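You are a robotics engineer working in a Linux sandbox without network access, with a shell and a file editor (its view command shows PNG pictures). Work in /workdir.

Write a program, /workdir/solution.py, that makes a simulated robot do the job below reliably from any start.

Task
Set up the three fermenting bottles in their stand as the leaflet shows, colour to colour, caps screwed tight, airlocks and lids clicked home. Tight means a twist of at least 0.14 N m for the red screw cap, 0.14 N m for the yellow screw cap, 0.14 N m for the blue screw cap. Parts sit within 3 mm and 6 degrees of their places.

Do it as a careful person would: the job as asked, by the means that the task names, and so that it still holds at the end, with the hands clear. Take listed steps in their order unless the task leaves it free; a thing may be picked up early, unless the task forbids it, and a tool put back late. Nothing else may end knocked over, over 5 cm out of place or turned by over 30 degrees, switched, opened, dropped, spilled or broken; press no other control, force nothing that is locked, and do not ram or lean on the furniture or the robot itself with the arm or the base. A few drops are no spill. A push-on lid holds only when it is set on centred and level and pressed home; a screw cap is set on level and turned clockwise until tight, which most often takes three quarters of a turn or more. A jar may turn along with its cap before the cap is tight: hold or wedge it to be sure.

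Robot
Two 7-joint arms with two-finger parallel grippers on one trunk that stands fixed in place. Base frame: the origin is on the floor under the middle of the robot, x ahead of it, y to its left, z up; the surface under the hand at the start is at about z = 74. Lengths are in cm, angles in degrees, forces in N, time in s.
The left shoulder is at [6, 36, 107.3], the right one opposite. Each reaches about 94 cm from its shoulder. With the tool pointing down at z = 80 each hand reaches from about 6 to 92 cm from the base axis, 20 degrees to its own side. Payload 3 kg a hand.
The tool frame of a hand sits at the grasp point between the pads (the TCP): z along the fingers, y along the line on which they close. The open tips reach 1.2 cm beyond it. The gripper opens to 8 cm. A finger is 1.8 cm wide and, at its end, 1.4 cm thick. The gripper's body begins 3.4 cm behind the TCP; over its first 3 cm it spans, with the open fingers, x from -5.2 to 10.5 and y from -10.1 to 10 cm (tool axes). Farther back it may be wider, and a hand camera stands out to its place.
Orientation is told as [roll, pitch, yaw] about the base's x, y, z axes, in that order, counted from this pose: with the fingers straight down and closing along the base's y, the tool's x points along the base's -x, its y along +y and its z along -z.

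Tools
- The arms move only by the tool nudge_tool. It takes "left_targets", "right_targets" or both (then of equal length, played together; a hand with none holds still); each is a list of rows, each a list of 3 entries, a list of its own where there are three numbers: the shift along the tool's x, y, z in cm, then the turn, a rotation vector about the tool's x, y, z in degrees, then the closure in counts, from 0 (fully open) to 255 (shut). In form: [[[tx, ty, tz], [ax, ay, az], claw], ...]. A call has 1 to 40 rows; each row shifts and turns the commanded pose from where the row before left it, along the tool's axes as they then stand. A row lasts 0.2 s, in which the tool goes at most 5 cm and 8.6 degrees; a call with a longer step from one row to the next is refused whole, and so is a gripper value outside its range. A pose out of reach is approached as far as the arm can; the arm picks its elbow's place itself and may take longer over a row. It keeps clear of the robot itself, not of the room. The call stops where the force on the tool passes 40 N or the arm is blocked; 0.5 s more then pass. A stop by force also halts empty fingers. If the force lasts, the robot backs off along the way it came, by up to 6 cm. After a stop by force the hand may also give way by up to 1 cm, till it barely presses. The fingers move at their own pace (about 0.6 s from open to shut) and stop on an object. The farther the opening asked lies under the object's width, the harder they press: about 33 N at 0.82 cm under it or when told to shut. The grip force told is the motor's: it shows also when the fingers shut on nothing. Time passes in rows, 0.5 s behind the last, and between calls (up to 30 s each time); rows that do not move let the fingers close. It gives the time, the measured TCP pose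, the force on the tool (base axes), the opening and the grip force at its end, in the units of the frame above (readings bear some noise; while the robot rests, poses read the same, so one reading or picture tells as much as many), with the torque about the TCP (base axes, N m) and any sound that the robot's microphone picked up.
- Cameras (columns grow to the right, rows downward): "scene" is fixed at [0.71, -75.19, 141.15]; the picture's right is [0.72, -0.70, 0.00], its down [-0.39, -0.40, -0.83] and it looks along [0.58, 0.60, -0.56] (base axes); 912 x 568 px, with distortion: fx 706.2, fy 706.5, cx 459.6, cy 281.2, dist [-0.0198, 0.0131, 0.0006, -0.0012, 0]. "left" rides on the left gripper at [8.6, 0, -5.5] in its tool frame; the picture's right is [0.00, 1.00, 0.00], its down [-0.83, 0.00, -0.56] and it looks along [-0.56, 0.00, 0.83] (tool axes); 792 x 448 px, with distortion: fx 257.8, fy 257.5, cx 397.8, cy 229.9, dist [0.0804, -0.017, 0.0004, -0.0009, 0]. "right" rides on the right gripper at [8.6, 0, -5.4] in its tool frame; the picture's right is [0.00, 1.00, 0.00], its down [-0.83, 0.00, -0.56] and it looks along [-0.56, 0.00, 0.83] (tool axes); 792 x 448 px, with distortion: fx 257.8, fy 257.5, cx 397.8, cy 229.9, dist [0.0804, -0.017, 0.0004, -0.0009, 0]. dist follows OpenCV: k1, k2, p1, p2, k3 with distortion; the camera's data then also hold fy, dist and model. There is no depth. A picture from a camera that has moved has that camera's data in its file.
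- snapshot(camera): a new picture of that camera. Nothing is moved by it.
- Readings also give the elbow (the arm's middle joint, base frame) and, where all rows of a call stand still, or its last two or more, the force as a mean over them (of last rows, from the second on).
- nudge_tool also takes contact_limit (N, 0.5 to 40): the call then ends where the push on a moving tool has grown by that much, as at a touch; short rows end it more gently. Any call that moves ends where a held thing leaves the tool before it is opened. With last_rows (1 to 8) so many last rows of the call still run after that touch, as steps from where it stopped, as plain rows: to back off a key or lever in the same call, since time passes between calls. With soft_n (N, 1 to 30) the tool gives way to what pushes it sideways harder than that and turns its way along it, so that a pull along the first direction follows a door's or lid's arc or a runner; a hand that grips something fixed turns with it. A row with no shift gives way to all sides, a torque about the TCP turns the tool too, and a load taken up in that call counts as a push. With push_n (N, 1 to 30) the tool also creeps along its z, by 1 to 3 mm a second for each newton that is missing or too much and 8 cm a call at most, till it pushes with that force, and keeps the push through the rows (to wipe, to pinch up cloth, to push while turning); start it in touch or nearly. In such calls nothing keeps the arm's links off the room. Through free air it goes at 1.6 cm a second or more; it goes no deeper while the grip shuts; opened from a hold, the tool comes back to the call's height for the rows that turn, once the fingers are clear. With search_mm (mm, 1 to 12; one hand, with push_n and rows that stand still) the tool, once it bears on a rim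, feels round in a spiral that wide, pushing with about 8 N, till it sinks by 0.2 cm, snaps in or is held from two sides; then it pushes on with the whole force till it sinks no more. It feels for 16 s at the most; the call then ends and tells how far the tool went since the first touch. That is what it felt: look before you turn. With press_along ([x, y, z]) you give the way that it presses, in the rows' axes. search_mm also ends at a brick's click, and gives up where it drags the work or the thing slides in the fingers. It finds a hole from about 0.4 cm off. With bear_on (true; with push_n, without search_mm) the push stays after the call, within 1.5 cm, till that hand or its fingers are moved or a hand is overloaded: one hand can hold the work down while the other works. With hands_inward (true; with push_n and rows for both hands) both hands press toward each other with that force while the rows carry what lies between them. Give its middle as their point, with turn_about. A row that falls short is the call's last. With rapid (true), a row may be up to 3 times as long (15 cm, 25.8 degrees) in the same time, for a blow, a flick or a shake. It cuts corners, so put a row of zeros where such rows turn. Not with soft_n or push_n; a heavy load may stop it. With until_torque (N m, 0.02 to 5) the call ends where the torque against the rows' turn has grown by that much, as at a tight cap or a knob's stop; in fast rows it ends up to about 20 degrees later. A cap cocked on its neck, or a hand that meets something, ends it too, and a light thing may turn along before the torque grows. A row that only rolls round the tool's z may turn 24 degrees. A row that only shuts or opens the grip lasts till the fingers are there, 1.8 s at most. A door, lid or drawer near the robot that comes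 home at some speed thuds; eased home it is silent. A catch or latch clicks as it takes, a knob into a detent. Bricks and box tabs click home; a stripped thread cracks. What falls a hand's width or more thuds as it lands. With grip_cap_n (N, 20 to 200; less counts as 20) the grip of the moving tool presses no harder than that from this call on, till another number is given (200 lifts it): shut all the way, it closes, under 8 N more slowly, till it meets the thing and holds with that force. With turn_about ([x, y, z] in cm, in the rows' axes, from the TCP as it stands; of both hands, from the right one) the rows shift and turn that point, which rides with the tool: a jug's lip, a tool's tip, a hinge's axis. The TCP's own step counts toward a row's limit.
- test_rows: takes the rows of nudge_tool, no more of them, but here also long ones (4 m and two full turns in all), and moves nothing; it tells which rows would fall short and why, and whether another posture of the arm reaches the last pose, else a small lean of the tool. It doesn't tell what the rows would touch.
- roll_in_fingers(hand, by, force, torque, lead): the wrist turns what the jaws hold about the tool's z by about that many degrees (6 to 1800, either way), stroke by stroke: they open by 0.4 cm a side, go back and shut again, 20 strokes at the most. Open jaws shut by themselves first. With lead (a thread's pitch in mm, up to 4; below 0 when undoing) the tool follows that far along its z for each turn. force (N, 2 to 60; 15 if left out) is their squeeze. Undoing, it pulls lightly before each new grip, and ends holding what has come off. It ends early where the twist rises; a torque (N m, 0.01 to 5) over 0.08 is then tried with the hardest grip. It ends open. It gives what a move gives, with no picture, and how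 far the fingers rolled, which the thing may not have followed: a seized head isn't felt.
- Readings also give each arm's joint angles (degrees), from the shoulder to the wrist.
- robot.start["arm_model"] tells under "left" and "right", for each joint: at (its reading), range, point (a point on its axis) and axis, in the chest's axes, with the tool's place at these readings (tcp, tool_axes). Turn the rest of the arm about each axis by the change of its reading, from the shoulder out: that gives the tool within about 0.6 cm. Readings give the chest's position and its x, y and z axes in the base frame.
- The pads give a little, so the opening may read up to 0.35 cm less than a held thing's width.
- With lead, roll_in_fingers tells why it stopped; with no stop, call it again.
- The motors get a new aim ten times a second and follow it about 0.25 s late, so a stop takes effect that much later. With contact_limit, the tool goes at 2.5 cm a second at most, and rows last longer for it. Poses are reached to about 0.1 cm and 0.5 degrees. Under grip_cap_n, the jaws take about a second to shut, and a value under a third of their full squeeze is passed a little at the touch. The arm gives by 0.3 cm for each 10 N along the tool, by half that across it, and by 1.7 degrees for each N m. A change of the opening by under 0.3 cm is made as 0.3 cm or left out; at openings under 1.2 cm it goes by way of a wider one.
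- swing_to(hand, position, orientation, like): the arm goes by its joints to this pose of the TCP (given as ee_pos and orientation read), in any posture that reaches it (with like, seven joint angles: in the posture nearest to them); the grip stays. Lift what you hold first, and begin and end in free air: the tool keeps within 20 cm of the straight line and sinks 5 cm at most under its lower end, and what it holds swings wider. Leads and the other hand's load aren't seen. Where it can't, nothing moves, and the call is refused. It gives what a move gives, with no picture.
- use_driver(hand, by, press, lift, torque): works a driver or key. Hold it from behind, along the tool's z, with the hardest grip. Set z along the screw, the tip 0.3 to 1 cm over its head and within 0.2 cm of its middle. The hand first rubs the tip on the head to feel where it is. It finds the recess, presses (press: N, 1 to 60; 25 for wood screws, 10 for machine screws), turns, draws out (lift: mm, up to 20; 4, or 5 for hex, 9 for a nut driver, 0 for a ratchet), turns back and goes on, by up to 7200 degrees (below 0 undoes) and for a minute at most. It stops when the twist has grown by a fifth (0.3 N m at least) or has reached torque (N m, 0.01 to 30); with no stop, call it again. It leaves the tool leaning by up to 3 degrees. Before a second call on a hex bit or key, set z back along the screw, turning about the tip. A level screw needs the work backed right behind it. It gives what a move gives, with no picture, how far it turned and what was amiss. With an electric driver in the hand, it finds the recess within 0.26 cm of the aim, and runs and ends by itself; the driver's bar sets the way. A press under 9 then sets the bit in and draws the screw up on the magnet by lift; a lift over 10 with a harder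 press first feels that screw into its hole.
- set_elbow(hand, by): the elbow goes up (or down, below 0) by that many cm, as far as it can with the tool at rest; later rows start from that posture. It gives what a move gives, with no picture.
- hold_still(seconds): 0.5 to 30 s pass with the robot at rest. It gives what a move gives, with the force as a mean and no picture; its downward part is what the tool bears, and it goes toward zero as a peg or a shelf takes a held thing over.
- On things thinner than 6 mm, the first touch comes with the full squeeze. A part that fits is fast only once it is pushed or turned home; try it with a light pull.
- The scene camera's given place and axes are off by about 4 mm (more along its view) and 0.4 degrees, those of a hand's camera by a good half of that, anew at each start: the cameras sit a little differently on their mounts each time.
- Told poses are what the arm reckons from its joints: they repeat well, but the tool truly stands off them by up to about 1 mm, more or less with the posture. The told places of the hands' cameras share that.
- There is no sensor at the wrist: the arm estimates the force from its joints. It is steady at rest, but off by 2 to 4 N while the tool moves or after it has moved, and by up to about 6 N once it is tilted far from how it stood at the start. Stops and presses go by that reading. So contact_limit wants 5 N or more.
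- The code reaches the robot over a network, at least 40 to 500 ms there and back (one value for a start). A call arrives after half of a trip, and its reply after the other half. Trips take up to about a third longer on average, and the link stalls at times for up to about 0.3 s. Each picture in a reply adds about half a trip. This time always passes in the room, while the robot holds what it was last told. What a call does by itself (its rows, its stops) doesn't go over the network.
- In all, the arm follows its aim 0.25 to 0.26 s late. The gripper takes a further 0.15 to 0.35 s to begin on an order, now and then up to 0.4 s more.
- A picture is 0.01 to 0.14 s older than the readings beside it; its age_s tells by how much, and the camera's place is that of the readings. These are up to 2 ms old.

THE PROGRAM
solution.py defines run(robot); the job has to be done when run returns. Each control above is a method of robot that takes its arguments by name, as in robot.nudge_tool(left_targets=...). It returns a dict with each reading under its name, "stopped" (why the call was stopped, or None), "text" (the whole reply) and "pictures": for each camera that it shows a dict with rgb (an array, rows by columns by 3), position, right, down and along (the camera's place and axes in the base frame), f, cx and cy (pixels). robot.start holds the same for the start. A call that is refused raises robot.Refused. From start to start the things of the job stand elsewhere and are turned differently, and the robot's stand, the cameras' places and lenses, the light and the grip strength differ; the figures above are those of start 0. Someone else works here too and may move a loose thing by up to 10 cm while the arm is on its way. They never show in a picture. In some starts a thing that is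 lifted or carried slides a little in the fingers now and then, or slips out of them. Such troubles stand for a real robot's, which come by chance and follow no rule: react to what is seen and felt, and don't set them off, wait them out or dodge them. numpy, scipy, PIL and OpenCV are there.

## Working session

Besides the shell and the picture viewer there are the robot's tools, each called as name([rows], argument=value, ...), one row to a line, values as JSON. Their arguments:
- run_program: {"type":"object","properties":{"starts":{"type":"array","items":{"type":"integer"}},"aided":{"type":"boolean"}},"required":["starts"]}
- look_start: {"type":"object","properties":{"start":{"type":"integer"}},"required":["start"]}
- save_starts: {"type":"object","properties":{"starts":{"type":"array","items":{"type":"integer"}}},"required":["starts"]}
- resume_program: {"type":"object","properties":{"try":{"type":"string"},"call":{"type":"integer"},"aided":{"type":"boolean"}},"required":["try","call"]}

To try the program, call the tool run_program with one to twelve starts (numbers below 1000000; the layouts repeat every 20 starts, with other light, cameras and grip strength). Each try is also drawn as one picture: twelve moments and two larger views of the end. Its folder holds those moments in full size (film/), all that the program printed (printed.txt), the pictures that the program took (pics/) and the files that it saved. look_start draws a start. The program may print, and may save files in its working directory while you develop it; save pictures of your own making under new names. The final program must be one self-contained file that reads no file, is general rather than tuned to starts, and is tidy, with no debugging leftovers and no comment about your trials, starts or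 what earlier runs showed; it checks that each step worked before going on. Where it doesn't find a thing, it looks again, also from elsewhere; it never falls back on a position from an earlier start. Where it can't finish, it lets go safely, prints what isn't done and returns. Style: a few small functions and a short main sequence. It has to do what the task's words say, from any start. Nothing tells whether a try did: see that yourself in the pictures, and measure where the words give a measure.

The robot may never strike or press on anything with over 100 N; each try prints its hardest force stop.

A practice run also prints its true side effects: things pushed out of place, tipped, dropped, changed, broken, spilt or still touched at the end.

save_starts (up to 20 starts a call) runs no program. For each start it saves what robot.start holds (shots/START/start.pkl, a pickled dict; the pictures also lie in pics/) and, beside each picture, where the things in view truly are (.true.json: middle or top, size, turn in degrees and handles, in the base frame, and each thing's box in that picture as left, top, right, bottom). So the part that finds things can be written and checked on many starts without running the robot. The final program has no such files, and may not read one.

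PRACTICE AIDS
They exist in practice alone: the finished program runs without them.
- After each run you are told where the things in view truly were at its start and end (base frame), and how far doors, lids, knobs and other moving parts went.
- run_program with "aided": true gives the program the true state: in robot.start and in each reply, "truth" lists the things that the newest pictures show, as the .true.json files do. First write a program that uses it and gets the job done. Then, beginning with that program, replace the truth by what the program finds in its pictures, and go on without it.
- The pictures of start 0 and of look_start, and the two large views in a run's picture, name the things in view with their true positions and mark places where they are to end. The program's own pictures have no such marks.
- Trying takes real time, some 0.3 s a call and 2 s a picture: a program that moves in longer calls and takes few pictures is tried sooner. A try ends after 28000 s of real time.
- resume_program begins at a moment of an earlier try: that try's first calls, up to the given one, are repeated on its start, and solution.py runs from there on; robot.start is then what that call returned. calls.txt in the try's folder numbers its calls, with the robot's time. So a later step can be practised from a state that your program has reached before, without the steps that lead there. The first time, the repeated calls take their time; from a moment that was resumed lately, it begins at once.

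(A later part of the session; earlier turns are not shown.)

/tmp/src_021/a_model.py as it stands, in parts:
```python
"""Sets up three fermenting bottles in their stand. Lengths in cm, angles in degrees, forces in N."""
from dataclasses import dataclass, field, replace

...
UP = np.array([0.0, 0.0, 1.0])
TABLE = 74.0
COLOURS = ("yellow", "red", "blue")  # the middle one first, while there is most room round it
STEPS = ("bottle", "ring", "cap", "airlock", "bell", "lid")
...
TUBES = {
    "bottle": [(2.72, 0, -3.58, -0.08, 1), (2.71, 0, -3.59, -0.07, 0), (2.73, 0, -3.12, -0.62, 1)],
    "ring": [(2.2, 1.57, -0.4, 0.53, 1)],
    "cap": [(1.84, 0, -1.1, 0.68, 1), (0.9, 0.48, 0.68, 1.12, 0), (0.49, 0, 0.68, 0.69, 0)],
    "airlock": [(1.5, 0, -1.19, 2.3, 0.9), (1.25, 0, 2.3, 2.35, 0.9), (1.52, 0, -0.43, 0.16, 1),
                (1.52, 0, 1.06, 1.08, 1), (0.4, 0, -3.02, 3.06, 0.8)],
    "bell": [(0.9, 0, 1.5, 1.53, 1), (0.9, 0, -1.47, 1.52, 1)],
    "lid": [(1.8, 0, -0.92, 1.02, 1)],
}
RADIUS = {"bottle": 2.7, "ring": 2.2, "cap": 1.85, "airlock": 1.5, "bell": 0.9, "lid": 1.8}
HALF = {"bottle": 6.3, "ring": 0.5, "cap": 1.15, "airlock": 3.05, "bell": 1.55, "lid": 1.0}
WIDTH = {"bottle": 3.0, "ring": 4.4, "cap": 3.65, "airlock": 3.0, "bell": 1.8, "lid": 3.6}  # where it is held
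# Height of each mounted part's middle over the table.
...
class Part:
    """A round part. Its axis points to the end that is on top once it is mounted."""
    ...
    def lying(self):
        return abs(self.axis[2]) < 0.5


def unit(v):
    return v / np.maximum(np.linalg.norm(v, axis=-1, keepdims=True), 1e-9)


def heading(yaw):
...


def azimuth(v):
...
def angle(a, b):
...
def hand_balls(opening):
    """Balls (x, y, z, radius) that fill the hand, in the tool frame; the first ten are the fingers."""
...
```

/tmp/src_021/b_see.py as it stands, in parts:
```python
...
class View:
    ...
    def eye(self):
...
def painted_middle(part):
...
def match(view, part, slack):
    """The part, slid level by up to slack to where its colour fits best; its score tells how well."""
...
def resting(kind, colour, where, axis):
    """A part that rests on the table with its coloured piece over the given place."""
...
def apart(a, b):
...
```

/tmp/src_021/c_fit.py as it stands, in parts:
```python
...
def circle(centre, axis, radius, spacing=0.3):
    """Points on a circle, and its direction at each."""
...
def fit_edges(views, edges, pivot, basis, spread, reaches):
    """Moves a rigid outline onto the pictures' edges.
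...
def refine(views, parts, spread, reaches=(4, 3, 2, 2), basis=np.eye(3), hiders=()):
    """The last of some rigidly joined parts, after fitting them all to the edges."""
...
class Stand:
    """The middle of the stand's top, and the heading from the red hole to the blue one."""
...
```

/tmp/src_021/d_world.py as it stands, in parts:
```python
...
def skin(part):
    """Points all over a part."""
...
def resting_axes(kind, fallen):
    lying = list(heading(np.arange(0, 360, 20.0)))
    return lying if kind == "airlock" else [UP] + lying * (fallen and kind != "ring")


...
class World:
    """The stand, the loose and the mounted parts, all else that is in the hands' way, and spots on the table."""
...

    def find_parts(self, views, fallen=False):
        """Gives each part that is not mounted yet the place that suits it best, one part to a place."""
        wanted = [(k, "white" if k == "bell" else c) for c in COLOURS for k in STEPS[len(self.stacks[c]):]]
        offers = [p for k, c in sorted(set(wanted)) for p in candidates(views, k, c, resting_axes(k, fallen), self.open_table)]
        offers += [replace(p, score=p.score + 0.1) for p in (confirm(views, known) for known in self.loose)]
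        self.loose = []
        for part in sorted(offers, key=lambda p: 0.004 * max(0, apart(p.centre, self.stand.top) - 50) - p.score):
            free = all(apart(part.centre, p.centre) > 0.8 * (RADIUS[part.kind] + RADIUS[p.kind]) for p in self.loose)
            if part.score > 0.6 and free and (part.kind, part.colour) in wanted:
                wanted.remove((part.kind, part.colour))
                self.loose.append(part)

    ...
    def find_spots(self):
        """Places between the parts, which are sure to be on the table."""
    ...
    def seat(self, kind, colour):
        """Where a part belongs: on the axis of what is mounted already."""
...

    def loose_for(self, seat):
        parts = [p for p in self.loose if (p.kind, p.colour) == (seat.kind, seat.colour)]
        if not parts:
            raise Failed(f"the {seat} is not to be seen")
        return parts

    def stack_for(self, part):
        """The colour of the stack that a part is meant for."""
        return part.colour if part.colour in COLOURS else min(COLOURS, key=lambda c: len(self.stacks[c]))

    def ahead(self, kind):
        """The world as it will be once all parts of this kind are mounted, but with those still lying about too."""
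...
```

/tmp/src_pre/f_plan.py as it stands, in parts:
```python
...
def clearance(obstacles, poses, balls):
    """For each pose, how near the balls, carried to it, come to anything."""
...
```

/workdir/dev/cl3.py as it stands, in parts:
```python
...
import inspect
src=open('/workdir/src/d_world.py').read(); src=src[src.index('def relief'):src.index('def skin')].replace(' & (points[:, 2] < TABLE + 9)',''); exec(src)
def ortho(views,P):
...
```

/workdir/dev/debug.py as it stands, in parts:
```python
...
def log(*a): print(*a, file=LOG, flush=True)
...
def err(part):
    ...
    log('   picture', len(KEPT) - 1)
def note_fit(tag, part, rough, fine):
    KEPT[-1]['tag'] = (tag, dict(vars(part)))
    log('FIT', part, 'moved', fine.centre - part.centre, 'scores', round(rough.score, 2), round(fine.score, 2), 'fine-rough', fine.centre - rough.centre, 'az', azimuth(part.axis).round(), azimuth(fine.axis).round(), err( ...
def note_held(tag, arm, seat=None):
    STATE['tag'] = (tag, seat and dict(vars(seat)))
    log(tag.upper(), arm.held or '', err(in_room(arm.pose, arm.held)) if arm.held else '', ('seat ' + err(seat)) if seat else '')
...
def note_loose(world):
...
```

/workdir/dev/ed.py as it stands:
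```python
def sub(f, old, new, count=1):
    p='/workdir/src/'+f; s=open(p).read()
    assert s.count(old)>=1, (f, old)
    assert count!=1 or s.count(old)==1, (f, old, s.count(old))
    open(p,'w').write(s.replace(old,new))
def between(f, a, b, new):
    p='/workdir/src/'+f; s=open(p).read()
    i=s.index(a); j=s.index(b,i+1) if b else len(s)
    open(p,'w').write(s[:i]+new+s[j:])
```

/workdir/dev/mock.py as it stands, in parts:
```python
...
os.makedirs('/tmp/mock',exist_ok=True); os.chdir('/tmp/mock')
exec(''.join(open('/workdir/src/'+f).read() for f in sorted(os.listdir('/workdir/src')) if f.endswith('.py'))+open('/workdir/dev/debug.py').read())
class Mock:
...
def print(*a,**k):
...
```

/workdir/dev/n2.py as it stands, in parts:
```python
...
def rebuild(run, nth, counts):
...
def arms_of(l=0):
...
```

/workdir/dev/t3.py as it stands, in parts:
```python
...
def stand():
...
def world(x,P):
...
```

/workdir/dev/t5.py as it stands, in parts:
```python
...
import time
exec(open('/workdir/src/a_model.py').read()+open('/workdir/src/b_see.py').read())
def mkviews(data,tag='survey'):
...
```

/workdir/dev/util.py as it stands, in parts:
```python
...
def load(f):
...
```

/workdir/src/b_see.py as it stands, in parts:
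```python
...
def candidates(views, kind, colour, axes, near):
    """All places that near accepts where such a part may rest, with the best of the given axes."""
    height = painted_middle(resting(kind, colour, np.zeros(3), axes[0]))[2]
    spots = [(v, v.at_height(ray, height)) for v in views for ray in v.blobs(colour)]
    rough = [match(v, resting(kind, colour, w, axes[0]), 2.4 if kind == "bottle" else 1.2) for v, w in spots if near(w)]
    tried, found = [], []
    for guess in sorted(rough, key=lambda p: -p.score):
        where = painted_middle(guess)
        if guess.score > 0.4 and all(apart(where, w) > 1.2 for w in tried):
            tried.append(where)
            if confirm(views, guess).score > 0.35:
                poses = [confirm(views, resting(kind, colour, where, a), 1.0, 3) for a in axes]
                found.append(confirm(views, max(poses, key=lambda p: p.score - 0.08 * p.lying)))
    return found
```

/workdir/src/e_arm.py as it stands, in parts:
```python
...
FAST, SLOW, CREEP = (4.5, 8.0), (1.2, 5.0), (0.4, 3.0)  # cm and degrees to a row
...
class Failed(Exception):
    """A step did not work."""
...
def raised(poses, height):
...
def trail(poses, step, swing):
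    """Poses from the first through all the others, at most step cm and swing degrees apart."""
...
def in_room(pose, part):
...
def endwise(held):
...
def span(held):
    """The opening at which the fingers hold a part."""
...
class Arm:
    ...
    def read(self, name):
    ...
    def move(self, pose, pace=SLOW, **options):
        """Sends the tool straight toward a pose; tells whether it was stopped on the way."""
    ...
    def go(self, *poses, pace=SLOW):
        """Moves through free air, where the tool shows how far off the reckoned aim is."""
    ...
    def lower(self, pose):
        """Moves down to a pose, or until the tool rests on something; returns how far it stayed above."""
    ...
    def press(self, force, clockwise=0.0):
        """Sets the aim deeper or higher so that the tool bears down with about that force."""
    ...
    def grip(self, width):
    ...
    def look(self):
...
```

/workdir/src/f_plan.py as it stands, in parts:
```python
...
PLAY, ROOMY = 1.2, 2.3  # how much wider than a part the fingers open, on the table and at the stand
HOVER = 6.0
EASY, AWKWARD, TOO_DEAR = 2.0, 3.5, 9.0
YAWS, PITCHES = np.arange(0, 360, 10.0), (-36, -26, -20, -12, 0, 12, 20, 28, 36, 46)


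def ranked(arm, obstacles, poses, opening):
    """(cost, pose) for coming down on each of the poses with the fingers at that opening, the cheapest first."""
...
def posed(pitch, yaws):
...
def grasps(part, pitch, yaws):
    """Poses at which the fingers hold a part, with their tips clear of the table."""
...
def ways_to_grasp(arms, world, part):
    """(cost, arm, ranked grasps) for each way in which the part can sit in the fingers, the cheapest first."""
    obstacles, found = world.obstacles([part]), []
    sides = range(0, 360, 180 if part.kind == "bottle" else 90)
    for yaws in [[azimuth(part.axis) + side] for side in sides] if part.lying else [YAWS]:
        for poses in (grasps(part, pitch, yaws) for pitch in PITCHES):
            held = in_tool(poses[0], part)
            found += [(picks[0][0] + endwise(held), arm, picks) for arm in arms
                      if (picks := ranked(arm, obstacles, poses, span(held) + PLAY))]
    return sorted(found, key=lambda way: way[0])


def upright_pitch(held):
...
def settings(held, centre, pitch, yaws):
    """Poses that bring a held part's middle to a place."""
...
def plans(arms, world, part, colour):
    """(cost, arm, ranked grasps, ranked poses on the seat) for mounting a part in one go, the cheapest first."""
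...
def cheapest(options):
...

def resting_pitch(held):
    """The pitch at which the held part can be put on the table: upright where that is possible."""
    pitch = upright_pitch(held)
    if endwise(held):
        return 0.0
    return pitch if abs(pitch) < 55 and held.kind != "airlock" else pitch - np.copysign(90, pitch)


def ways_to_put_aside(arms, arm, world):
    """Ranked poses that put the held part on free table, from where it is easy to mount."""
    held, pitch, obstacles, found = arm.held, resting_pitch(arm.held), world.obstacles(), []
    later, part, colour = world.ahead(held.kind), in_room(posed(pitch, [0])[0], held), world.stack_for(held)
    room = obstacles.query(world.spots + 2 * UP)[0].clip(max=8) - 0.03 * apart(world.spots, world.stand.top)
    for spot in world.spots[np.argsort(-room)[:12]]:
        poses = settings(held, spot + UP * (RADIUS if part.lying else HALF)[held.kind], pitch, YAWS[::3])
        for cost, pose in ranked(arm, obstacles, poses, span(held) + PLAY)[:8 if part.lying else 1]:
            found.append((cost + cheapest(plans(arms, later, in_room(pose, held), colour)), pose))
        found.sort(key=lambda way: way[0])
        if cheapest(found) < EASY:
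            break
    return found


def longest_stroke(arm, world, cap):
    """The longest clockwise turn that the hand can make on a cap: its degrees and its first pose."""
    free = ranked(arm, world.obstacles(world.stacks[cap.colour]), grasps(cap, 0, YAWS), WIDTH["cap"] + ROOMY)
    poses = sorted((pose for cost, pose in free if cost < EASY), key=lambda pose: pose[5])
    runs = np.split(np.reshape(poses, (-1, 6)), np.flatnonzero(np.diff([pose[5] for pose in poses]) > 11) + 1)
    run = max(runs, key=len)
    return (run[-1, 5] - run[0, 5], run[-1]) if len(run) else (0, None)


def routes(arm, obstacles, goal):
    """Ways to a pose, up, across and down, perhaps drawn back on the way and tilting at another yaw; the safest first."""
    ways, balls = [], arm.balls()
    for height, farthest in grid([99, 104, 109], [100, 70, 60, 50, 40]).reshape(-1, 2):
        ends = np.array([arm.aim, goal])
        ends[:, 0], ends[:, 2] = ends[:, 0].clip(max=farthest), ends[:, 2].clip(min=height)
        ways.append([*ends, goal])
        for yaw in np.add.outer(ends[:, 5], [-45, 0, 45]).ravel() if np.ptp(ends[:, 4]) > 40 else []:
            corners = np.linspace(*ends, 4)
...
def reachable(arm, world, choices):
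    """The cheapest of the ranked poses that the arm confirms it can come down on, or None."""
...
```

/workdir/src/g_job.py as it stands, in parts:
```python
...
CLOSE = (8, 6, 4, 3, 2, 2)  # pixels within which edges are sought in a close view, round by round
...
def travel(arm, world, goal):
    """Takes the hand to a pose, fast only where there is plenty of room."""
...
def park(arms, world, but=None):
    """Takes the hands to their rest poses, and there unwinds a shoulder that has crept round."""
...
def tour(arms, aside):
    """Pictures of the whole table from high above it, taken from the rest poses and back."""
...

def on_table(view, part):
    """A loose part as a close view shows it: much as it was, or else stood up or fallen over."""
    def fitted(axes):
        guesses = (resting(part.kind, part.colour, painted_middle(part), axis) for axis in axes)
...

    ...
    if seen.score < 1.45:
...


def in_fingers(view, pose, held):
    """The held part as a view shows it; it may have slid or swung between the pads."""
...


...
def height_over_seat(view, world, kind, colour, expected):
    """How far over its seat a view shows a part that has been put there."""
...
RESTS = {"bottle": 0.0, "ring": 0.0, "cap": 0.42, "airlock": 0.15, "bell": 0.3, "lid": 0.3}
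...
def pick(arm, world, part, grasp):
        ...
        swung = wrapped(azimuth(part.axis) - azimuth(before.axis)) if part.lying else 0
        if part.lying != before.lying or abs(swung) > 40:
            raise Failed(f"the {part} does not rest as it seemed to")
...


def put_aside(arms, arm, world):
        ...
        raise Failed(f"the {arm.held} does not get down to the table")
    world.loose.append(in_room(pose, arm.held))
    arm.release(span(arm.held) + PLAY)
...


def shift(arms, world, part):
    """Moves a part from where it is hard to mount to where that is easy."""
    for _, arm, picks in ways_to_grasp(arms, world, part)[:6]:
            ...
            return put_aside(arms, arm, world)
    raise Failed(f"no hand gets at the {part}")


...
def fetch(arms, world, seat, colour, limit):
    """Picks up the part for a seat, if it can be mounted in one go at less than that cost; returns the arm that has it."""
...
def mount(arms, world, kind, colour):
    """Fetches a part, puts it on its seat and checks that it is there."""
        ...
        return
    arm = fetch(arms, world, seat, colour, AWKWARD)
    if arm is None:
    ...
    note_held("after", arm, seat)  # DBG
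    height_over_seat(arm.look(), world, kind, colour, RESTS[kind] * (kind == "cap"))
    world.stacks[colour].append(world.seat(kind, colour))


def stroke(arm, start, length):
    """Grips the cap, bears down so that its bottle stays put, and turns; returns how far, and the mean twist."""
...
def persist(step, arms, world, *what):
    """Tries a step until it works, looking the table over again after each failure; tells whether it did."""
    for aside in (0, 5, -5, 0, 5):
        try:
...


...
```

View /tmp/a.png

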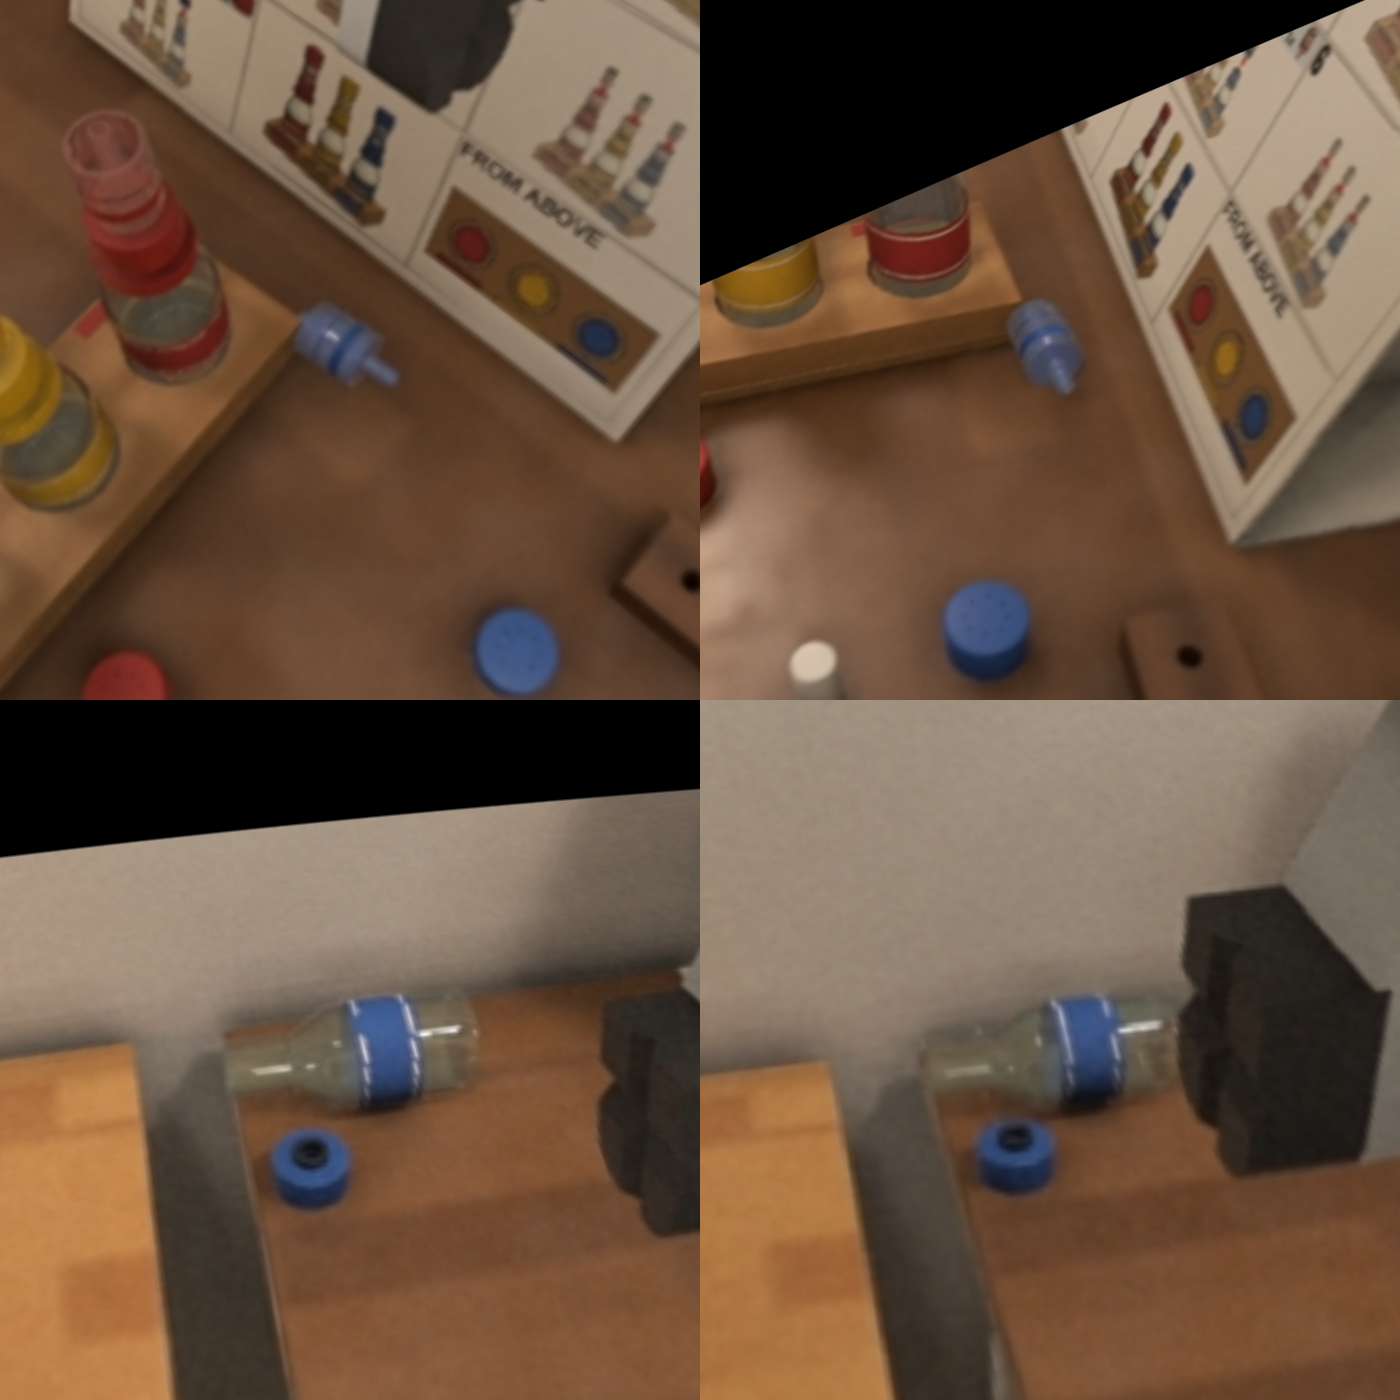

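```bash
cd /workdir && python - <<'E'
import glob,re,numpy as np,collections
S=collections.defaultdict(list); Q=[]
for f in sorted(glob.glob('runs/02[0-2]*/log.txt'))+sorted(glob.glob('runs/019*/log.txt')):
    prev=None
    for l in open(f):
        if l.startswith('SEAT'): Q.append((float(l.split()[1]),f[5:18],prev))
        if l.split()[0] in('HOVER','AFTER','CAP','TIGHT'): prev=' '.join(l.split()[:3])
        m=re.match(r'SITS (\w+) (\w+) ([\d.]+) ([\d.]+) \[([^\]]*)\]',l)
        if m: S[m[2]].append((float(m[3])+float(m[4]),float(m[5].split()[2]),f[5:18]))
for k,v in S.items():
    print(k,len(v),[(round(a,2),r) for a,b,r in sorted(v)[:5]],'dz',[(round(b,2),r) for a,b,r in sorted(v,key=lambda x:-abs(x[1]))[:4]])
print(len(Q),sorted(Q,key=lambda q:q[0])[:14])
E
```

```text
bottle 42 [(1.25, '021_start86/l'), (1.26, '021_start81/l'), (1.28, '021_start89/l'), (1.29, '022_start112/'), (1.33, '021_start91/l')] dz [(0.33, '022_start112/'), (0.21, '021_start81/l'), (-0.17, '021_start86/l'), (0.17, '021_start89/l')]
ring 42 [(1.3, '021_start93/l'), (1.45, '021_start85/l'), (1.49, '021_start97/l'), (1.49, '022_start112/'), (1.5, '021_start83/l')] dz [(0.1, '022_start102/'), (-0.09, '021_start86/l'), (-0.07, '021_start86/l'), (0.07, '021_start87/l')]
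cap 82 [(1.2, '021_start85/l'), (1.53, '022_start108/'), (1.54, '021_start93/l'), (1.56, '021_start95/l'), (1.56, '021_start86/l')] dz [(0.32, '021_start85/l'), (-0.16, '022_start104/'), (-0.15, '021_start91/l'), (-0.15, '021_start93/l')]
airlock 37 [(1.38, '022_start108/'), (1.4, '021_start85/l'), (1.4, '021_start91/l'), (1.41, '021_start95/l'), (1.42, '021_start97/l')] dz [(0.07, '021_start89/l'), (0.06, '021_start81/l'), (0.06, '022_start104/'), (0.05, '021_start91/l')]
bell 37 [(1.15, '021_start85/l'), (1.5, '022_start110/'), (1.56, '021_start95/l'), (1.57, '021_start91/l'), (1.6, '021_start89/l')] dz [(-0.25, '021_start95/l'), (-0.19, '021_start81/l'), (-0.18, '021_start93/l'), (-0.18, '021_start95/l')]
lid 37 [(1.52, '022_start104/'), (1.54, '021_start85/l'), (1.55, '022_start112/'), (1.6, '021_start85/l'), (1.62, '021_start93/l')] dz [(-0.25, '021_start91/l'), (-0.21, '021_start89/l'), (-0.2, '021_start81/l'), (-0.2, '022_start104/')]
621 [(0.0, '021_start91/l', 'HOVER blue airlock'), (0.52, '021_start81/l', 'HOVER blue airlock'), (0.53, '021_start89/l', 'HOVER yellow airlock'), (0.53, '022_start104/', 'HOVER yellow airlock'), (0.57, '021_start83/l', 'HOVER yellow airlock'), (0.57, '021_start91/l', 'HOVER yellow airlock'), (0.59, '021_start81/l', 'HOVER yellow airlock'), (0.59, '021_start91/l', 'HOVER red airlock'), (0.6, '021_start86/l', 'HOVER blue airlock'), (0.61, '021_start85/l', 'HOVER blue airlock'), (0.61, '021_start86/l', 'HOVER yellow airlock'), (0.61, '021_start95/l', 'HOVER yellow airlock'), (0.62, '021_start83/l', 'HOVER red airlock'), (0.63, '021_start93/l', 'HOVER red airlock')]
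```

```bash
cd /workdir/dev && export OMP_NUM_THREADS=1 && cp -r ../src /tmp/src_022 && python - <<'E'
from ed import *
sub('a_model.py','''    "lid": [(1.8, 0, -0.92, 1.02, 1)],
}
''','''    "lid": [(1.8, 0, -0.92, 1.02, 1)],
    "glass": [(2.7, 0, -6.3, 1.0, 0), (1.55, 0, 2.9, 6.3, 0)],  # a bottle's body and neck
}
MOUTH = {"cap": 1.55, "bell": 0.75, "lid": 1.55}  # radius of the opening at the lower end
''')
sub('a_model.py','''        return abs(self.axis[2]) < 0.5
''','''        return abs(self.axis[2]) < 0.5

    @property
    def inverted(self):
        return self.axis[2] < -0.5
''')
sub('b_see.py','p.score - 0.08 * p.lying','p.score - 0.08 * (p.lying or p.inverted)')
sub('d_world.py','''    return lying if kind == "airlock" else [UP] + lying * (fallen and kind != "ring")''',
'''    return lying if kind == "airlock" else [UP] + fallen * (lying * (kind != "ring") + [-UP] * (kind in MOUTH))''')
sub('f_plan.py','''        for poses in (grasps(part, pitch, yaws) for pitch in PITCHES):''','''        for poses in (grasps(part, pitch, yaws) for pitch in (TILTS if part.inverted else PITCHES)):''')
sub('f_plan.py','''12, 20, 28, 36, 46)
''','''12, 20, 28, 36, 46)
TILTS = (-26, 46)  # the pitches between which the hand stays clear of the table
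RAKE = 6.0
''')
between('f_plan.py','def resting_pitch','def longest_stroke','''def resting_pitch(held):
    """The pitch at which the held part can be put on the table: upright where that is possible."""
    pitch = 0.0 if endwise(held) else upright_pitch(held)
    if not endwise(held) and (abs(pitch) > 55 or held.kind == "airlock"):
        pitch -= np.copysign(90, pitch)
    return np.clip(pitch, *TILTS) if held.kind in MOUTH else pitch


def settled(part):
    """A part that is let go on the table, once it has come to rest."""
    axis = heading(azimuth(part.axis)) if part.lying else UP * np.sign(part.axis[2])
    return resting(part.kind, part.colour, painted_middle(part), axis)


def ways_to_put_aside(arms, arm, world):
    """Ranked poses that put the held part on free table, from where it is easy to mount."""
    held, pitch, obstacles, found = arm.held, resting_pitch(arm.held), world.obstacles(), []
    later, part, colour = world.ahead(held.kind), settled(in_room(posed(pitch, [0])[0], held)), world.stack_for(held)
    room = obstacles.query(world.spots + 2 * UP)[0].clip(max=8) - 0.03 * apart(world.spots, world.stand.top)
    for spot in world.spots[np.argsort(-room)[:12]]:
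        poses = settings(held, np.append(spot[:2], part.centre[2]), pitch, YAWS[::3])
        for cost, pose in ranked(arm, obstacles, poses, span(held) + PLAY)[:8 if part.lying else 1]:
            found.append((cost + cheapest(plans(arms, later, settled(in_room(pose, held)), colour)), pose))
        found.sort(key=lambda way: way[0])
        if cheapest(found) < EASY:
            break
    return found


def ways_to_rake(arms, world, part):
    """(cost, arm, first pose, last pose) for pushing a part out into the open with shut fingers, the cheapest first."""
    rest, body, found = replace(world, loose=[p for p in world.loose if p is not part]), skin(part), []
    everything, others, poses = world.obstacles(), rest.obstacles(), np.vstack([posed(p, YAWS) for p in PITCHES])
    for way in heading(YAWS[::2]):
        moved, drag = replace(part, centre=part.centre + RAKE * way), np.append((RAKE + 1) * way, [0, 0, 0])
        if others.query([body + s * way for s in (2, 4, RAKE)])[0].min() < 0.3 or apart(world.spots, moved.centre).min() > 10:
            continue
        poses[:, :3] = np.append(part.centre[:2], TABLE + 1.8) + way * (min((body - part.centre) @ way) - 2)
        afterwards = cheapest(ways_to_grasp(arms, rest, moved))
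        for arm in arms:
            for cost, pose in ranked(arm, everything, poses, 0)[:20]:
                gap = arm.clearance(others, trail([pose, pose + drag], 2, 9), hand_balls(0)).min()
                found += [(cost + afterwards, arm, pose, pose + drag)] * int(gap > 0.2)
    return sorted(found, key=lambda way: way[0])


''')
between('g_job.py','def on_table','def in_fingers','''def way_round(view, part):
    """A loose part or else its reverse, by where a bottle's glass narrows or whether the end in view is open."""
    ends = [resting(part.kind, part.colour, painted_middle(part), sign * part.axis) for sign in (1, -1)]
    spread = [0.1, 0.1] + [1e-3] * 4
    if part.kind == "bottle" and part.lying:
        return max(ends, key=lambda p: refine([view], [replace(p, kind="glass")], spread).score)
    if part.kind not in MOUTH:
        return part
    opened, closed = sorted(ends, key=lambda p: p.axis @ (view.eye - p.centre))
    mouth = circle(opened.centre + TUBES[part.kind][-1 if part.kind == "bell" else 0][2] * opened.axis, opened.axis, MOUTH[part.kind], 0.15)
    score = fit_edges([view], [mouth], opened.centre, np.eye(3), spread, (2, 2))[2]
    log("MOUTH", round(score, 2))  # DBG
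    return opened if score > 0.6 else closed


def on_table(view, part):
    """A loose part as a close view shows it: much as it was, or else stood up or fallen over."""
    def fitted(axes):
        guesses = (resting(part.kind, part.colour, painted_middle(part), axis) for axis in axes)
        rough = max((match(view, guess, 1.5) for guess in guesses), key=lambda p: p.score)
        fine = refine([view], [rough], [0.2, 0.2, 1e-3, 1e-3, 1e-3, 5 if rough.lying else 1e-3], CLOSE[2:])
        return replace(fine, score=rough.score + fine.score)

    seen = fitted(heading(azimuth(part.axis) + np.arange(-30, 31, 10)) if part.lying else [part.axis])
    if seen.score < 1.45:
        others = [fitted([axis]) for axis in resting_axes(part.kind, fallen=True)]
        seen = max([seen, *others], key=lambda p: p.score + 0.15 * (p is seen))
    note_fit("loose", part, seen)  # DBG
    if seen.score < 1.05:
        raise Failed(f"the {part} is not where it was")
    return way_round(view, seen)


''')
sub('g_job.py','''        if part.lying != before.lying or abs(swung) > 40:''','''        if angle(part.axis, before.axis) > 40:''')
sub('g_job.py','world.loose.append(in_room(pose, arm.held))','world.loose.append(settled(in_room(pose, arm.held)))')
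sub('g_job.py','''def shift(arms, world, part):
    """Moves a part from where it is hard to mount to where that is easy."""''','''def rake(arms, world, part):
    """Pushes a part that no hand can grasp out into the open."""
    for _, arm, first, last in ways_to_rake(arms, world, part)[:24:4]:
        park(arms, world, but=arm)
        if reachable(arm, world, [(0, first)]) is not None:
            log("RAKE", part, part.centre, arm.side, first, last)  # DBG
            arm.grip(0)
            travel(arm, world, raised(first, HOVER))
            if arm.lower(first) > 0.5 or arm.move(last, CREEP, contact_limit=12):
                arm.shunned.append(first)
            return arm.go(raised(arm.aim, HOVER))


def shift(arms, world, part):
    """Moves a part from where it is hard to mount to where that is easy."""''')
sub('g_job.py','''    raise Failed(f"no hand gets at the {part}")''','''    rake(arms, world, part)
    raise Failed(f"no hand could grasp the {part}")''')
s=open('debug.py').read()
i=s.index('def note_fit'); j=s.index('def note_held')
s=s[:i]+'''def note_fit(tag, part, fine):
    KEPT[-1]['tag'] = (tag, dict(vars(part)))
    log('FIT', part, 'moved', fine.centre - part.centre, 'score', round(fine.score, 2), 'axis', part.axis, fine.axis, err(fine))
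'''+s[j:]
open('debug.py','w').write(s)
E
cat > n3.py <<'E'
from n2 import *
for run,nth,counts,name,ax in (('022_start112',-1,(4,4,3),'blue airlock',95.),('021_start83',1,(1,1,0),'blue bottle',89.)):
    D,w=rebuild(run,nth,counts); part=[p for p in w.loose if str(p)==name][0]; arms=arms_of(); part.axis=heading(ax)
    if 'bottle' in name: part.centre=np.array([87.5,36.2,76.7])
    t=time.time(); print(name,[(round(c,1),a.side,p[0][1].round()) for c,a,p in ways_to_grasp(arms,w,part)][:3])
    R_=ways_to_rake(arms,w,part); print(len(R_),time.time()-t)
    for c,a,f,l in R_[:24:4]: print('  ',round(c,1),a.side,f.round(1),(l-f)[:2].round(1))
E
python n3.py
```

```text
blue airlock []
0 2.1363508701324463
blue bottle []
38 1.2446205615997314
   10.0 left [ 83.4  43.4  75.8   0.  -12.  -40. ] [ 3.5 -6.1]
   10.2 left [  83.1   28.6   75.8    0.    20.  -130. ] [3.5 6.1]
   10.4 left [  83.1   28.6   75.8    0.    28.  -130. ] [3.5 6.1]
   10.5 left [  83.1   28.6   75.8    0.    36.  -130. ] [3.5 6.1]
   11.6 left [ 86.   44.6  75.8   0.  -26.  -40. ] [ 1.2 -6.9]
   12.1 left [ 86.   44.6  75.8   0.  -12.  -40. ] [ 1.2 -6.9]
```

```bash
cd /workdir/dev && export OMP_NUM_THREADS=1 && cat > n4.py <<'E'
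from n2 import *
def ways_to_drag(arms, world, part):
    rest, body, found = replace(world, loose=[p for p in world.loose if p is not part]), skin(part), []
    others = rest.obstacles()
    poses = np.vstack([posed(p, YAWS) for p in PITCHES]) + [*painted_middle(part)[:2], body[:, 2].max() + 1.2, 0, 0, 0]
    starts = [(cost, arm, pose) for arm in arms for cost, pose in ranked(arm, others, poses, 1)[:20]]
    print([(round(c,1),a.side,p[4:].round()) for c,a,p in starts][::4])
    for way in heading(YAWS[::2]):
        moved, drag = replace(part, centre=part.centre + RAKE * way), np.append(RAKE * way, [0, 0, 0])
        g=others.query([body + s * way for s in (2, 4, RAKE)])[0].min()
        afterwards = cheapest(ways_to_grasp(arms, rest, moved))
        print(azimuth(way).round(), round(g,1), round(afterwards,1), apart(world.spots, moved.centre).min().round())
        if g>0.3:
            for cost,arm,pose in starts:
                gap = arm.clearance(others, trail([pose, pose + drag], 2, 9), hand_balls(1)).min()
                found += [(cost + afterwards, arm, pose, pose + drag)] * int(gap > 0.2)
    return sorted(found, key=lambda way: way[0])
for run,nth,counts,name,ax in (('022_start112',-1,(4,4,3),'blue airlock',95.),('021_start83',1,(1,1,0),'blue bottle',89.)):
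    D,w=rebuild(run,nth,counts); part=[p for p in w.loose if str(p)==name][0]; arms=arms_of(); part.axis=heading(ax)
    if 'bottle' in name: part.centre=np.array([87.5,36.2,76.7])
    t=time.time()
    R_=ways_to_drag(arms,w,part); print(len(R_),time.time()-t)
    for c,a,f,l in R_[:24:4]: print('  ',round(c,1),a.side,f.round(1),(l-f)[:2].round(1))
E
python n4.py
```

```text
[(np.float64(3.5), 'left', array([  36., -120.])), (np.float64(6.8), 'left', array([   0., -230.])), (np.float64(2.7), 'right', array([ 20., -10.])), (np.float64(4.8), 'right', array([  0., 130.])), (np.float64(5.5), 'right', array([  36., -120.]))]
0.0 0.2 9.0 1.0
20.0 0.1 9.0 1.0
40.0 0.4 9.0 1.0
60.0 0.5 9.0 2.0
80.0 0.3 9.0 1.0
100.0 0.1 9.0 3.0
120.0 0.0 9.0 4.0
140.0 0.0 9.0 4.0
160.0 0.1 9.0 1.0
180.0 0.1 4.1 1.0
-160.0 0.2 5.5 1.0
-140.0 0.1 1.8 2.0
-120.0 0.2 2.6 2.0
-100.0 1.2 2.0 3.0
-80.0 1.6 1.9 1.0
-60.0 1.7 5.2 2.0
-40.0 0.2 9.5 1.0
-20.0 0.1 9.0 1.0
12 2.900285243988037
   4.6 right [ 66.5  -8.3  78.2   0.   20.  -10. ] [ 1.  -5.9]
   5.4 left [  66.5   -8.3   78.2    0.    36.  -120. ] [-1.  -5.9]
   6.5 left [  66.5   -8.3   78.2    0.    46.  -120. ] [-1.  -5.9]
[(np.float64(0.7), 'left', array([-12., -10.])), (np.float64(0.8), 'left', array([-12.,  10.])), (np.float64(0.9), 'left', array([-20., -10.])), (np.float64(1.2), 'left', array([-26., -30.])), (np.float64(1.5), 'left', array([  36., -140.]))]
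0.0 0.2 9.0 10.0
20.0 0.1 9.0 9.0
40.0 0.1 9.0 8.0
60.0 1.3 9.0 7.0
80.0 2.8 9.0 5.0
100.0 1.4 9.0 3.0
120.0 0.1 9.0 1.0
140.0 0.1 1.5 1.0
160.0 0.1 0.5 3.0
180.0 0.1 2.2 4.0
-160.0 0.2 4.3 3.0
-140.0 0.2 9.0 1.0
-120.0 1.0 9.0 1.0
-100.0 2.9 9.0 3.0
-80.0 3.2 9.0 2.0
-60.0 1.3 9.0 4.0
-40.0 0.3 9.0 6.0
-20.0 0.1 9.0 8.0
112 1.3895313739776611
   9.7 left [ 87.5  34.4  80.6   0.  -12.  -10. ] [1.  5.9]
   9.7 left [ 87.5  34.4  80.6   0.  -12.  -10. ] [ 1.  -5.9]
   9.7 left [ 87.5  34.4  80.6   0.  -12.  -20. ] [-1.  -5.9]
   9.7 left [ 87.5  34.4  80.6   0.  -12.    0. ] [-3.  -5.2]
   9.8 left [ 87.5  34.4  80.6   0.  -20.  -20. ] [1.  5.9]
   9.8 left [ 87.5  34.4  80.6   0.  -20.  -20. ] [ 1.  -5.9]
```

```bash
cd /workdir/dev && export OMP_NUM_THREADS=1 && python - <<'E'
from ed import *
sub('f_plan.py','RAKE = 6.0\n','DRAG = 6.0\n')
between('f_plan.py','def ways_to_rake','def longest_stroke','''def ways_to_drag(arms, world, part):
    """(cost, arm, pose, shift) for setting the finger tips on a part and dragging it into the open, the cheapest first."""
    rest, body, found = replace(world, loose=[p for p in world.loose if p is not part]), skin(part), []
    others, fixed = rest.obstacles(), world.obstacles(world.loose)
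    poses = np.vstack([posed(p, YAWS) for p in PITCHES]) + [*painted_middle(part)[:2], body[:, 2].max() + 1.2, 0, 0, 0]
    starts = [(cost, arm, pose) for arm in arms for cost, pose in ranked(arm, others, poses, PLAY)[:20]]
    for way in DRAG * heading(YAWS[::2]):
        if fixed.query([body + way / 2, body + way])[0].min() > 0.5 and apart(world.spots, part.centre + way).min() < 5:
            afterwards = cheapest(ways_to_grasp(arms, rest, replace(part, centre=part.centre + way)))
            found += [(cost + afterwards, arm, pose, way) for cost, arm, pose in starts
                      if arm.clearance(others, pose + np.outer([0.5, 1], [*way, 0, 0, 0]), hand_balls(PLAY)).min() > 0.2]
    return sorted(found, key=lambda way: way[0])


''')
between('g_job.py','def rake','def shift','''def drag(arms, world, part):
    """Drags a part that no hand can grasp into the open."""
    for _, arm, pose, way in ways_to_drag(arms, world, part)[:24:4]:
        park(arms, world, but=arm)
        if reachable(arm, world, [(0, pose)]) is not None:
            log("DRAG", part, part.centre, arm.side, pose, way)  # DBG
            arm.grip(PLAY)
            travel(arm, world, raised(pose, HOVER))
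            arm.lower(raised(pose, -1))
            arm.press(8)
            arm.move(arm.aim + [*way, 0, 0, 0], CREEP, contact_limit=20)
            return arm.go(raised(arm.aim, HOVER))


''')
sub('g_job.py','    rake(arms, world, part)\n','    drag(arms, world, part)\n')
E
cat > resume.py <<'E'
# resume.py RUN nthLOOSE y,r,b  -> writes dev/x6.py, a practice harness that carries on from a saved moment
from n2 import *
import base64
run,nth,counts=sys.argv[1],int(sys.argv[2]),eval(sys.argv[3])
D,w=rebuild(run,nth,counts); l=int(run.split('start')[1])%20
st=pickle.load(open(f'/workdir/shots/{l}/start.pkl','rb'))
S=dict(W=D['world'],white={k['side']:k['white'] for k in D['kept']},model=st['arm_model'],chest=st['chest position'],home={a:list(st[a+'_joint angles']) for a in('left','right')},counts=counts)
open('x6.py','w').write(f'''import base64
S=pickle.loads(base64.b64decode({base64.b64encode(pickle.dumps(S))!r}))
_Arm=Arm
def Arm(robot,side):
    robot.start.setdefault('arm_model',S['model']); robot.start.setdefault('chest position',S['chest'])
    robot.start['pictures']={{side:dict(rgb=np.ones((448,792,3)))}}
    a=_Arm(robot,side); a.camera.white=S['white'][side]; a.camera.fix,a.camera.offset=S['W']['cams'][side]; a.home=S['home'][side]; a.aim=a.pose
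    return a
def survey(arms):
    W=S['W']; w=World(Stand(*W['stand']),W['leaflet'],W['wall'],W['clutter']); w.loose=[Part(*p) for p in W['loose']]; w.find_spots(); STATE['world']=W
    for c,n in zip(COLOURS,S['counts']):
        for k in STEPS[:n]: w.stacks[c].append(w.seat(k,c))
    w.loose=[]; w.find_parts(tour(arms,0),True); note_loose(w)
    return w
def make_room(*a): pass
def tighten(*a): pass
STEPS_={sys.argv[4]!r}
_mount=mount
def mount(arms,world,kind,colour):
    if kind in STEPS_: _mount(arms,world,kind,colour)
''')
E
grep -n -B2 -m1 "no hand gets" ../runs/022_start112/log.txt | cut -c1-150;  grep -n -B3 -m1 "no hand gets" ../runs/021_start83/log.txt | cut -c1-150; tail -3 ../runs/022_start112/calls.txt | cut -c1-200; grep -n "LOOSE" ../runs/022_start112/log.txt | cut -c1-20
```

```text
1044-STAND Stand(top=array([52.81, -2.99, 77.  ]), yaw=np.float64(-175.58762724709254), score=0.7394119626158882) Stand(top=array([52.8 , -2.89, 77.  
1045-LOOSE [('blue lid', [60.5, -24.4, 75.0], np.False_, np.float64(1.05)), ('yellow lid', [76.8, -33.5, 75.0], np.False_, np.float64(1.02)), ('red li
1046:FAILED no hand gets at the blue airlock
161-   #163 243.4 r [ 38.04 -50.02 109.96   0.    -0.1    0.1 ] miss [ 0.04 -0.02 -0.04] F [-1.  -0.7  1.9] w 8.02  J [-38 -38  12 149   8  68 -31]   
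162-STAND Stand(top=array([ 61.2 , -13.85,  77.  ]), yaw=np.float64(-6.655786893551465), score=0.7952010973653656) Stand(top=array([ 61.21, -13.91,  7
163-LOOSE [('blue lid', [53.6, -55.6, 75.0], np.False_, np.float64(1.05)), ('yellow lid', [60.1, -49.6, 75.0], np.False_, np.float64(1.05)), ('red lid
164:FAILED no hand gets at the blue bottle
1213 2311.9 s nudge_tool
1214 2313.8 s swing_to
1215 2314.7 s swing_to
61:LOOSE [('blue lid
109:LOOSE [('blue li
188:LOOSE [('blue li
268:LOOSE [('blue li
316:LOOSE [('blue li
454:LOOSE [('blue li
844:LOOSE [('blue li
933:LOOSE [('blue li
1045:LOOSE [('blue l
1077:LOOSE [('blue l
1109:LOOSE [('blue l
1141:LOOSE [('blue l
1174:LOOSE [('blue l
1224:LOOSE [('blue l
```

```bash
cd /workdir/dev && export OMP_NUM_THREADS=1 && sed -n 1041,1046p ../runs/022_start112/log.txt | cut -c1-120; sed -n 159,162p ../runs/021_start83/log.txt | cut -c1-120; grep -n "def drag" -A14 ../src/g_job.py; ls x6.py resume.py
```

```text
   #929 1815.1 r [ 49.95 -56.11 109.89  -0.1   15.     0.  ] miss [-0.05 -0.11 -0.11] F [ 2.8  1.6 -1.1] w 7.99  J [  0 
   picture 155
   #931 1817.9 r [ 32.12 -63.92 110.04   0.1    0.2    0.1 ] miss [0.12 0.08 0.04] F [ 1.5  2.7 -1.5] w 7.99  J [-11 -36
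STAND Stand(top=array([52.81, -2.99, 77.  ]), yaw=np.float64(-175.58762724709254), score=0.7394119626158882) Stand(top=a
LOOSE [('blue lid', [60.5, -24.4, 75.0], np.False_, np.float64(1.05)), ('yellow lid', [76.8, -33.5, 75.0], np.False_, np
FAILED no hand gets at the blue airlock
   #161 242.0 r [ 50.   -56.03 109.92  -0.1   15.     0.  ] miss [-0.   -0.03 -0.08] F [-0.6 -0.8  0.1] w 8.02  J [-37  
   picture 40
   #163 243.4 r [ 38.04 -50.02 109.96   0.    -0.1    0.1 ] miss [ 0.04 -0.02 -0.04] F [-1.  -0.7  1.9] w 8.02  J [-38 -
STAND Stand(top=array([ 61.2 , -13.85,  77.  ]), yaw=np.float64(-6.655786893551465), score=0.7952010973653656) Stand(top
214:def drag(arms, world, part):
215-    """Drags a part that no hand can grasp into the open."""
216-    for _, arm, pose, way in ways_to_drag(arms, world, part)[:24:4]:
217-        park(arms, world, but=arm)
218-        if reachable(arm, world, [(0, pose)]) is not None:
219-            log("DRAG", part, part.centre, arm.side, pose, way)  # DBG
220-            arm.grip(PLAY)
221-            travel(arm, world, raised(pose, HOVER))
222-            arm.lower(raised(pose, -1))
223-            arm.press(8)
224-            arm.move(arm.aim + [*way, 0, 0, 0], CREEP, contact_limit=20)
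225-            return arm.go(raised(arm.aim, HOVER))
226-
227-
228-def shift(arms, world, part):
resume.pyls: cannot access 'x6.py': No such file or directory
```

```bash
cd /workdir/dev && export OMP_NUM_THREADS=1 && python - <<'E'
from ed import *
between('d_world.py','    def loose_for','    def stack_for','''    def loose_for(self, seat):
        return [p for p in self.loose if str(p) == str(seat)]

''')
sub('d_world.py','''    def find_parts(self, views, fallen=False):
        """Gives each part that is not mounted yet the place that suits it best, one part to a place."""
        wanted = [(k, "white" if k == "bell" else c) for c in COLOURS for k in STEPS[len(self.stacks[c]):]]
''','''    def wanted(self):
        """The kinds and colours of the parts that are not mounted yet."""
        return [(k, "white" if k == "bell" else c) for c in COLOURS for k in STEPS[len(self.stacks[c]):]]

    def find_parts(self, views, fallen=False):
        """Gives each wanted part the place that suits it best, one part to a place."""
        wanted = self.wanted()
''')
between('g_job.py','def mount','    arm = fetch(arms, world, seat, colour, AWKWARD)','''def check_seated(arm, world, kind, colour):
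    height_over_seat(arm.look(), world, kind, colour, RESTS[kind] * (kind == "cap"))
    world.stacks[colour].append(world.seat(kind, colour))


def seated(arms, world, seat, colour):
    """Whether a look from a new side shows a part on its seat."""
    obstacles, poses = world.obstacles(), raised(grasps(seat, 0, YAWS), HOVER)
    outlooks = [(cost, arm, pose) for arm in arms for cost, pose in ranked(arm, obstacles, poses, 8)]
    for _, arm, pose in sorted(outlooks, key=lambda outlook: outlook[0])[:1]:
        arm.shunned.append(pose)
        park(arms, world, but=arm)
        travel(arm, world, pose)
        with suppress(Failed):
            check_seated(arm, world, seat.kind, colour)
            return True
    return False


def mount(arms, world, kind, colour):
    """Fetches a part, puts it on its seat and checks that it is there; one that is missing may be there already."""
    seat = world.seat(kind, colour)
    if len(world.loose_for(seat)) < world.wanted().count((kind, seat.colour)) and seated(arms, world, seat, colour):
        return
    if not world.loose_for(seat):
        raise Failed(f"the {seat} is not to be seen")
''')
sub('g_job.py','''    height_over_seat(arm.look(), world, kind, colour, RESTS[kind] * (kind == "cap"))
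    world.stacks[colour].append(world.seat(kind, colour))


def stroke''','''    check_seated(arm, world, kind, colour)


def stroke''')
sub('a_model.py','from dataclasses import','from contextlib import suppress\nfrom dataclasses import')
sub('g_job.py','for aside in (0, 5, -5, 0, 5):','for aside in (0, 5, -5) * 2:')
E
sed -i 's/    if kind in STEPS_: _mount/    if kind in STEPS_ and len(world.stacks[colour])==STEPS.index(kind): _mount/' resume.py
python resume.py 022_start112 8 4,4,3 airlock && cd .. && python dev/build.py dev/x6.py
```

```text
1511 lines
```

resume_program(try="022_start112", call=931, aided=true)

```text
start 112: the program ran to its end; ended at 2166 s after 171 calls; force stops 0; side effects: none; picture: runs/023_start112/film.png
truly, at the start (base frame, cm): bottle stand middle [52.9, -2.9, 75.5], turned -175.0 degrees; red brew bottle middle [58.0, 8.7, 80.3], turned 81.0 degrees; red neck ring middle [43.6, 42.2, 74.5], turned 104.0 degrees; airlock bell middle [53.5, -25.6, 75.5], turned 166.0 degrees; yellow brew bottle middle [64.6, 33.4, 80.3], turned -70.0 degrees; yellow neck ring middle [42.9, 34.0, 74.5], turned -102.0 degrees; airlock bell middle [44.9, -35.1, 75.5], turned -50.0 degrees; blue brew bottle middle [62.0, 23.9, 80.3], turned 162.0 degrees; blue neck ring middle [48.5, 20.1, 74.5], turned 3.0 degrees; airlock bell middle [49.8, -37.2, 75.5], turned 140.0 degrees; red screw cap middle [65.4, 13.8, 75.1], turned 76.0 degrees; red airlock middle [79.9, -40.3, 75.5], turned -159.0 degrees; red vented lid middle [47.7, -12.9, 75.0], turned -159.0 degrees; yellow screw cap middle [54.3, 34.4, 75.1], turned -167.0 degrees; yellow airlock middle [57.7, -47.2, 75.5], turned -173.0 degrees; yellow vented lid middle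 [76.9, -33.5, 75.0], turned 177.0 degrees
truly, at the end (base frame, cm): bottle stand middle [52.9, -3.0, 75.5], turned -176.0 degrees; red brew bottle middle [61.0, -2.4, 81.3], turned 100.0 degrees; red neck ring middle [61.0, -2.4, 85.2], turned 145.0 degrees; airlock bell middle [53.5, -25.6, 75.5], turned 166.0 degrees; yellow brew bottle middle [52.9, -3.0, 81.3], turned -67.0 degrees; yellow neck ring middle [52.9, -3.0, 85.2], turned -61.0 degrees; airlock bell middle [44.9, -35.1, 75.5], turned -50.0 degrees; blue brew bottle middle [44.9, -3.6, 81.3], turned -172.0 degrees; blue neck ring middle [44.9, -3.6, 85.2], turned 76.0 degrees; airlock bell middle [49.8, -37.2, 75.5], turned 140.0 degrees; red screw cap middle [61.0, -2.4, 87.4], turned -54.0 degrees; red airlock middle [61.0, -2.4, 89.8], turned 105.0 degrees; red vented lid middle [47.7, -12.9, 75.0], turned -159.0 degrees; yellow screw cap middle [52.9, -3.0, 87.4], turned 35.0 degrees; yellow vented lid middle [76.9, -33.5, 75.0], turned 177.0 degrees; blue airlock middle [44.9, -3.6, 89.8], turned 44.0 degrees
no hand could grasp the blue airlock; looking again
no hand could grasp the blue airlock; looking again
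```

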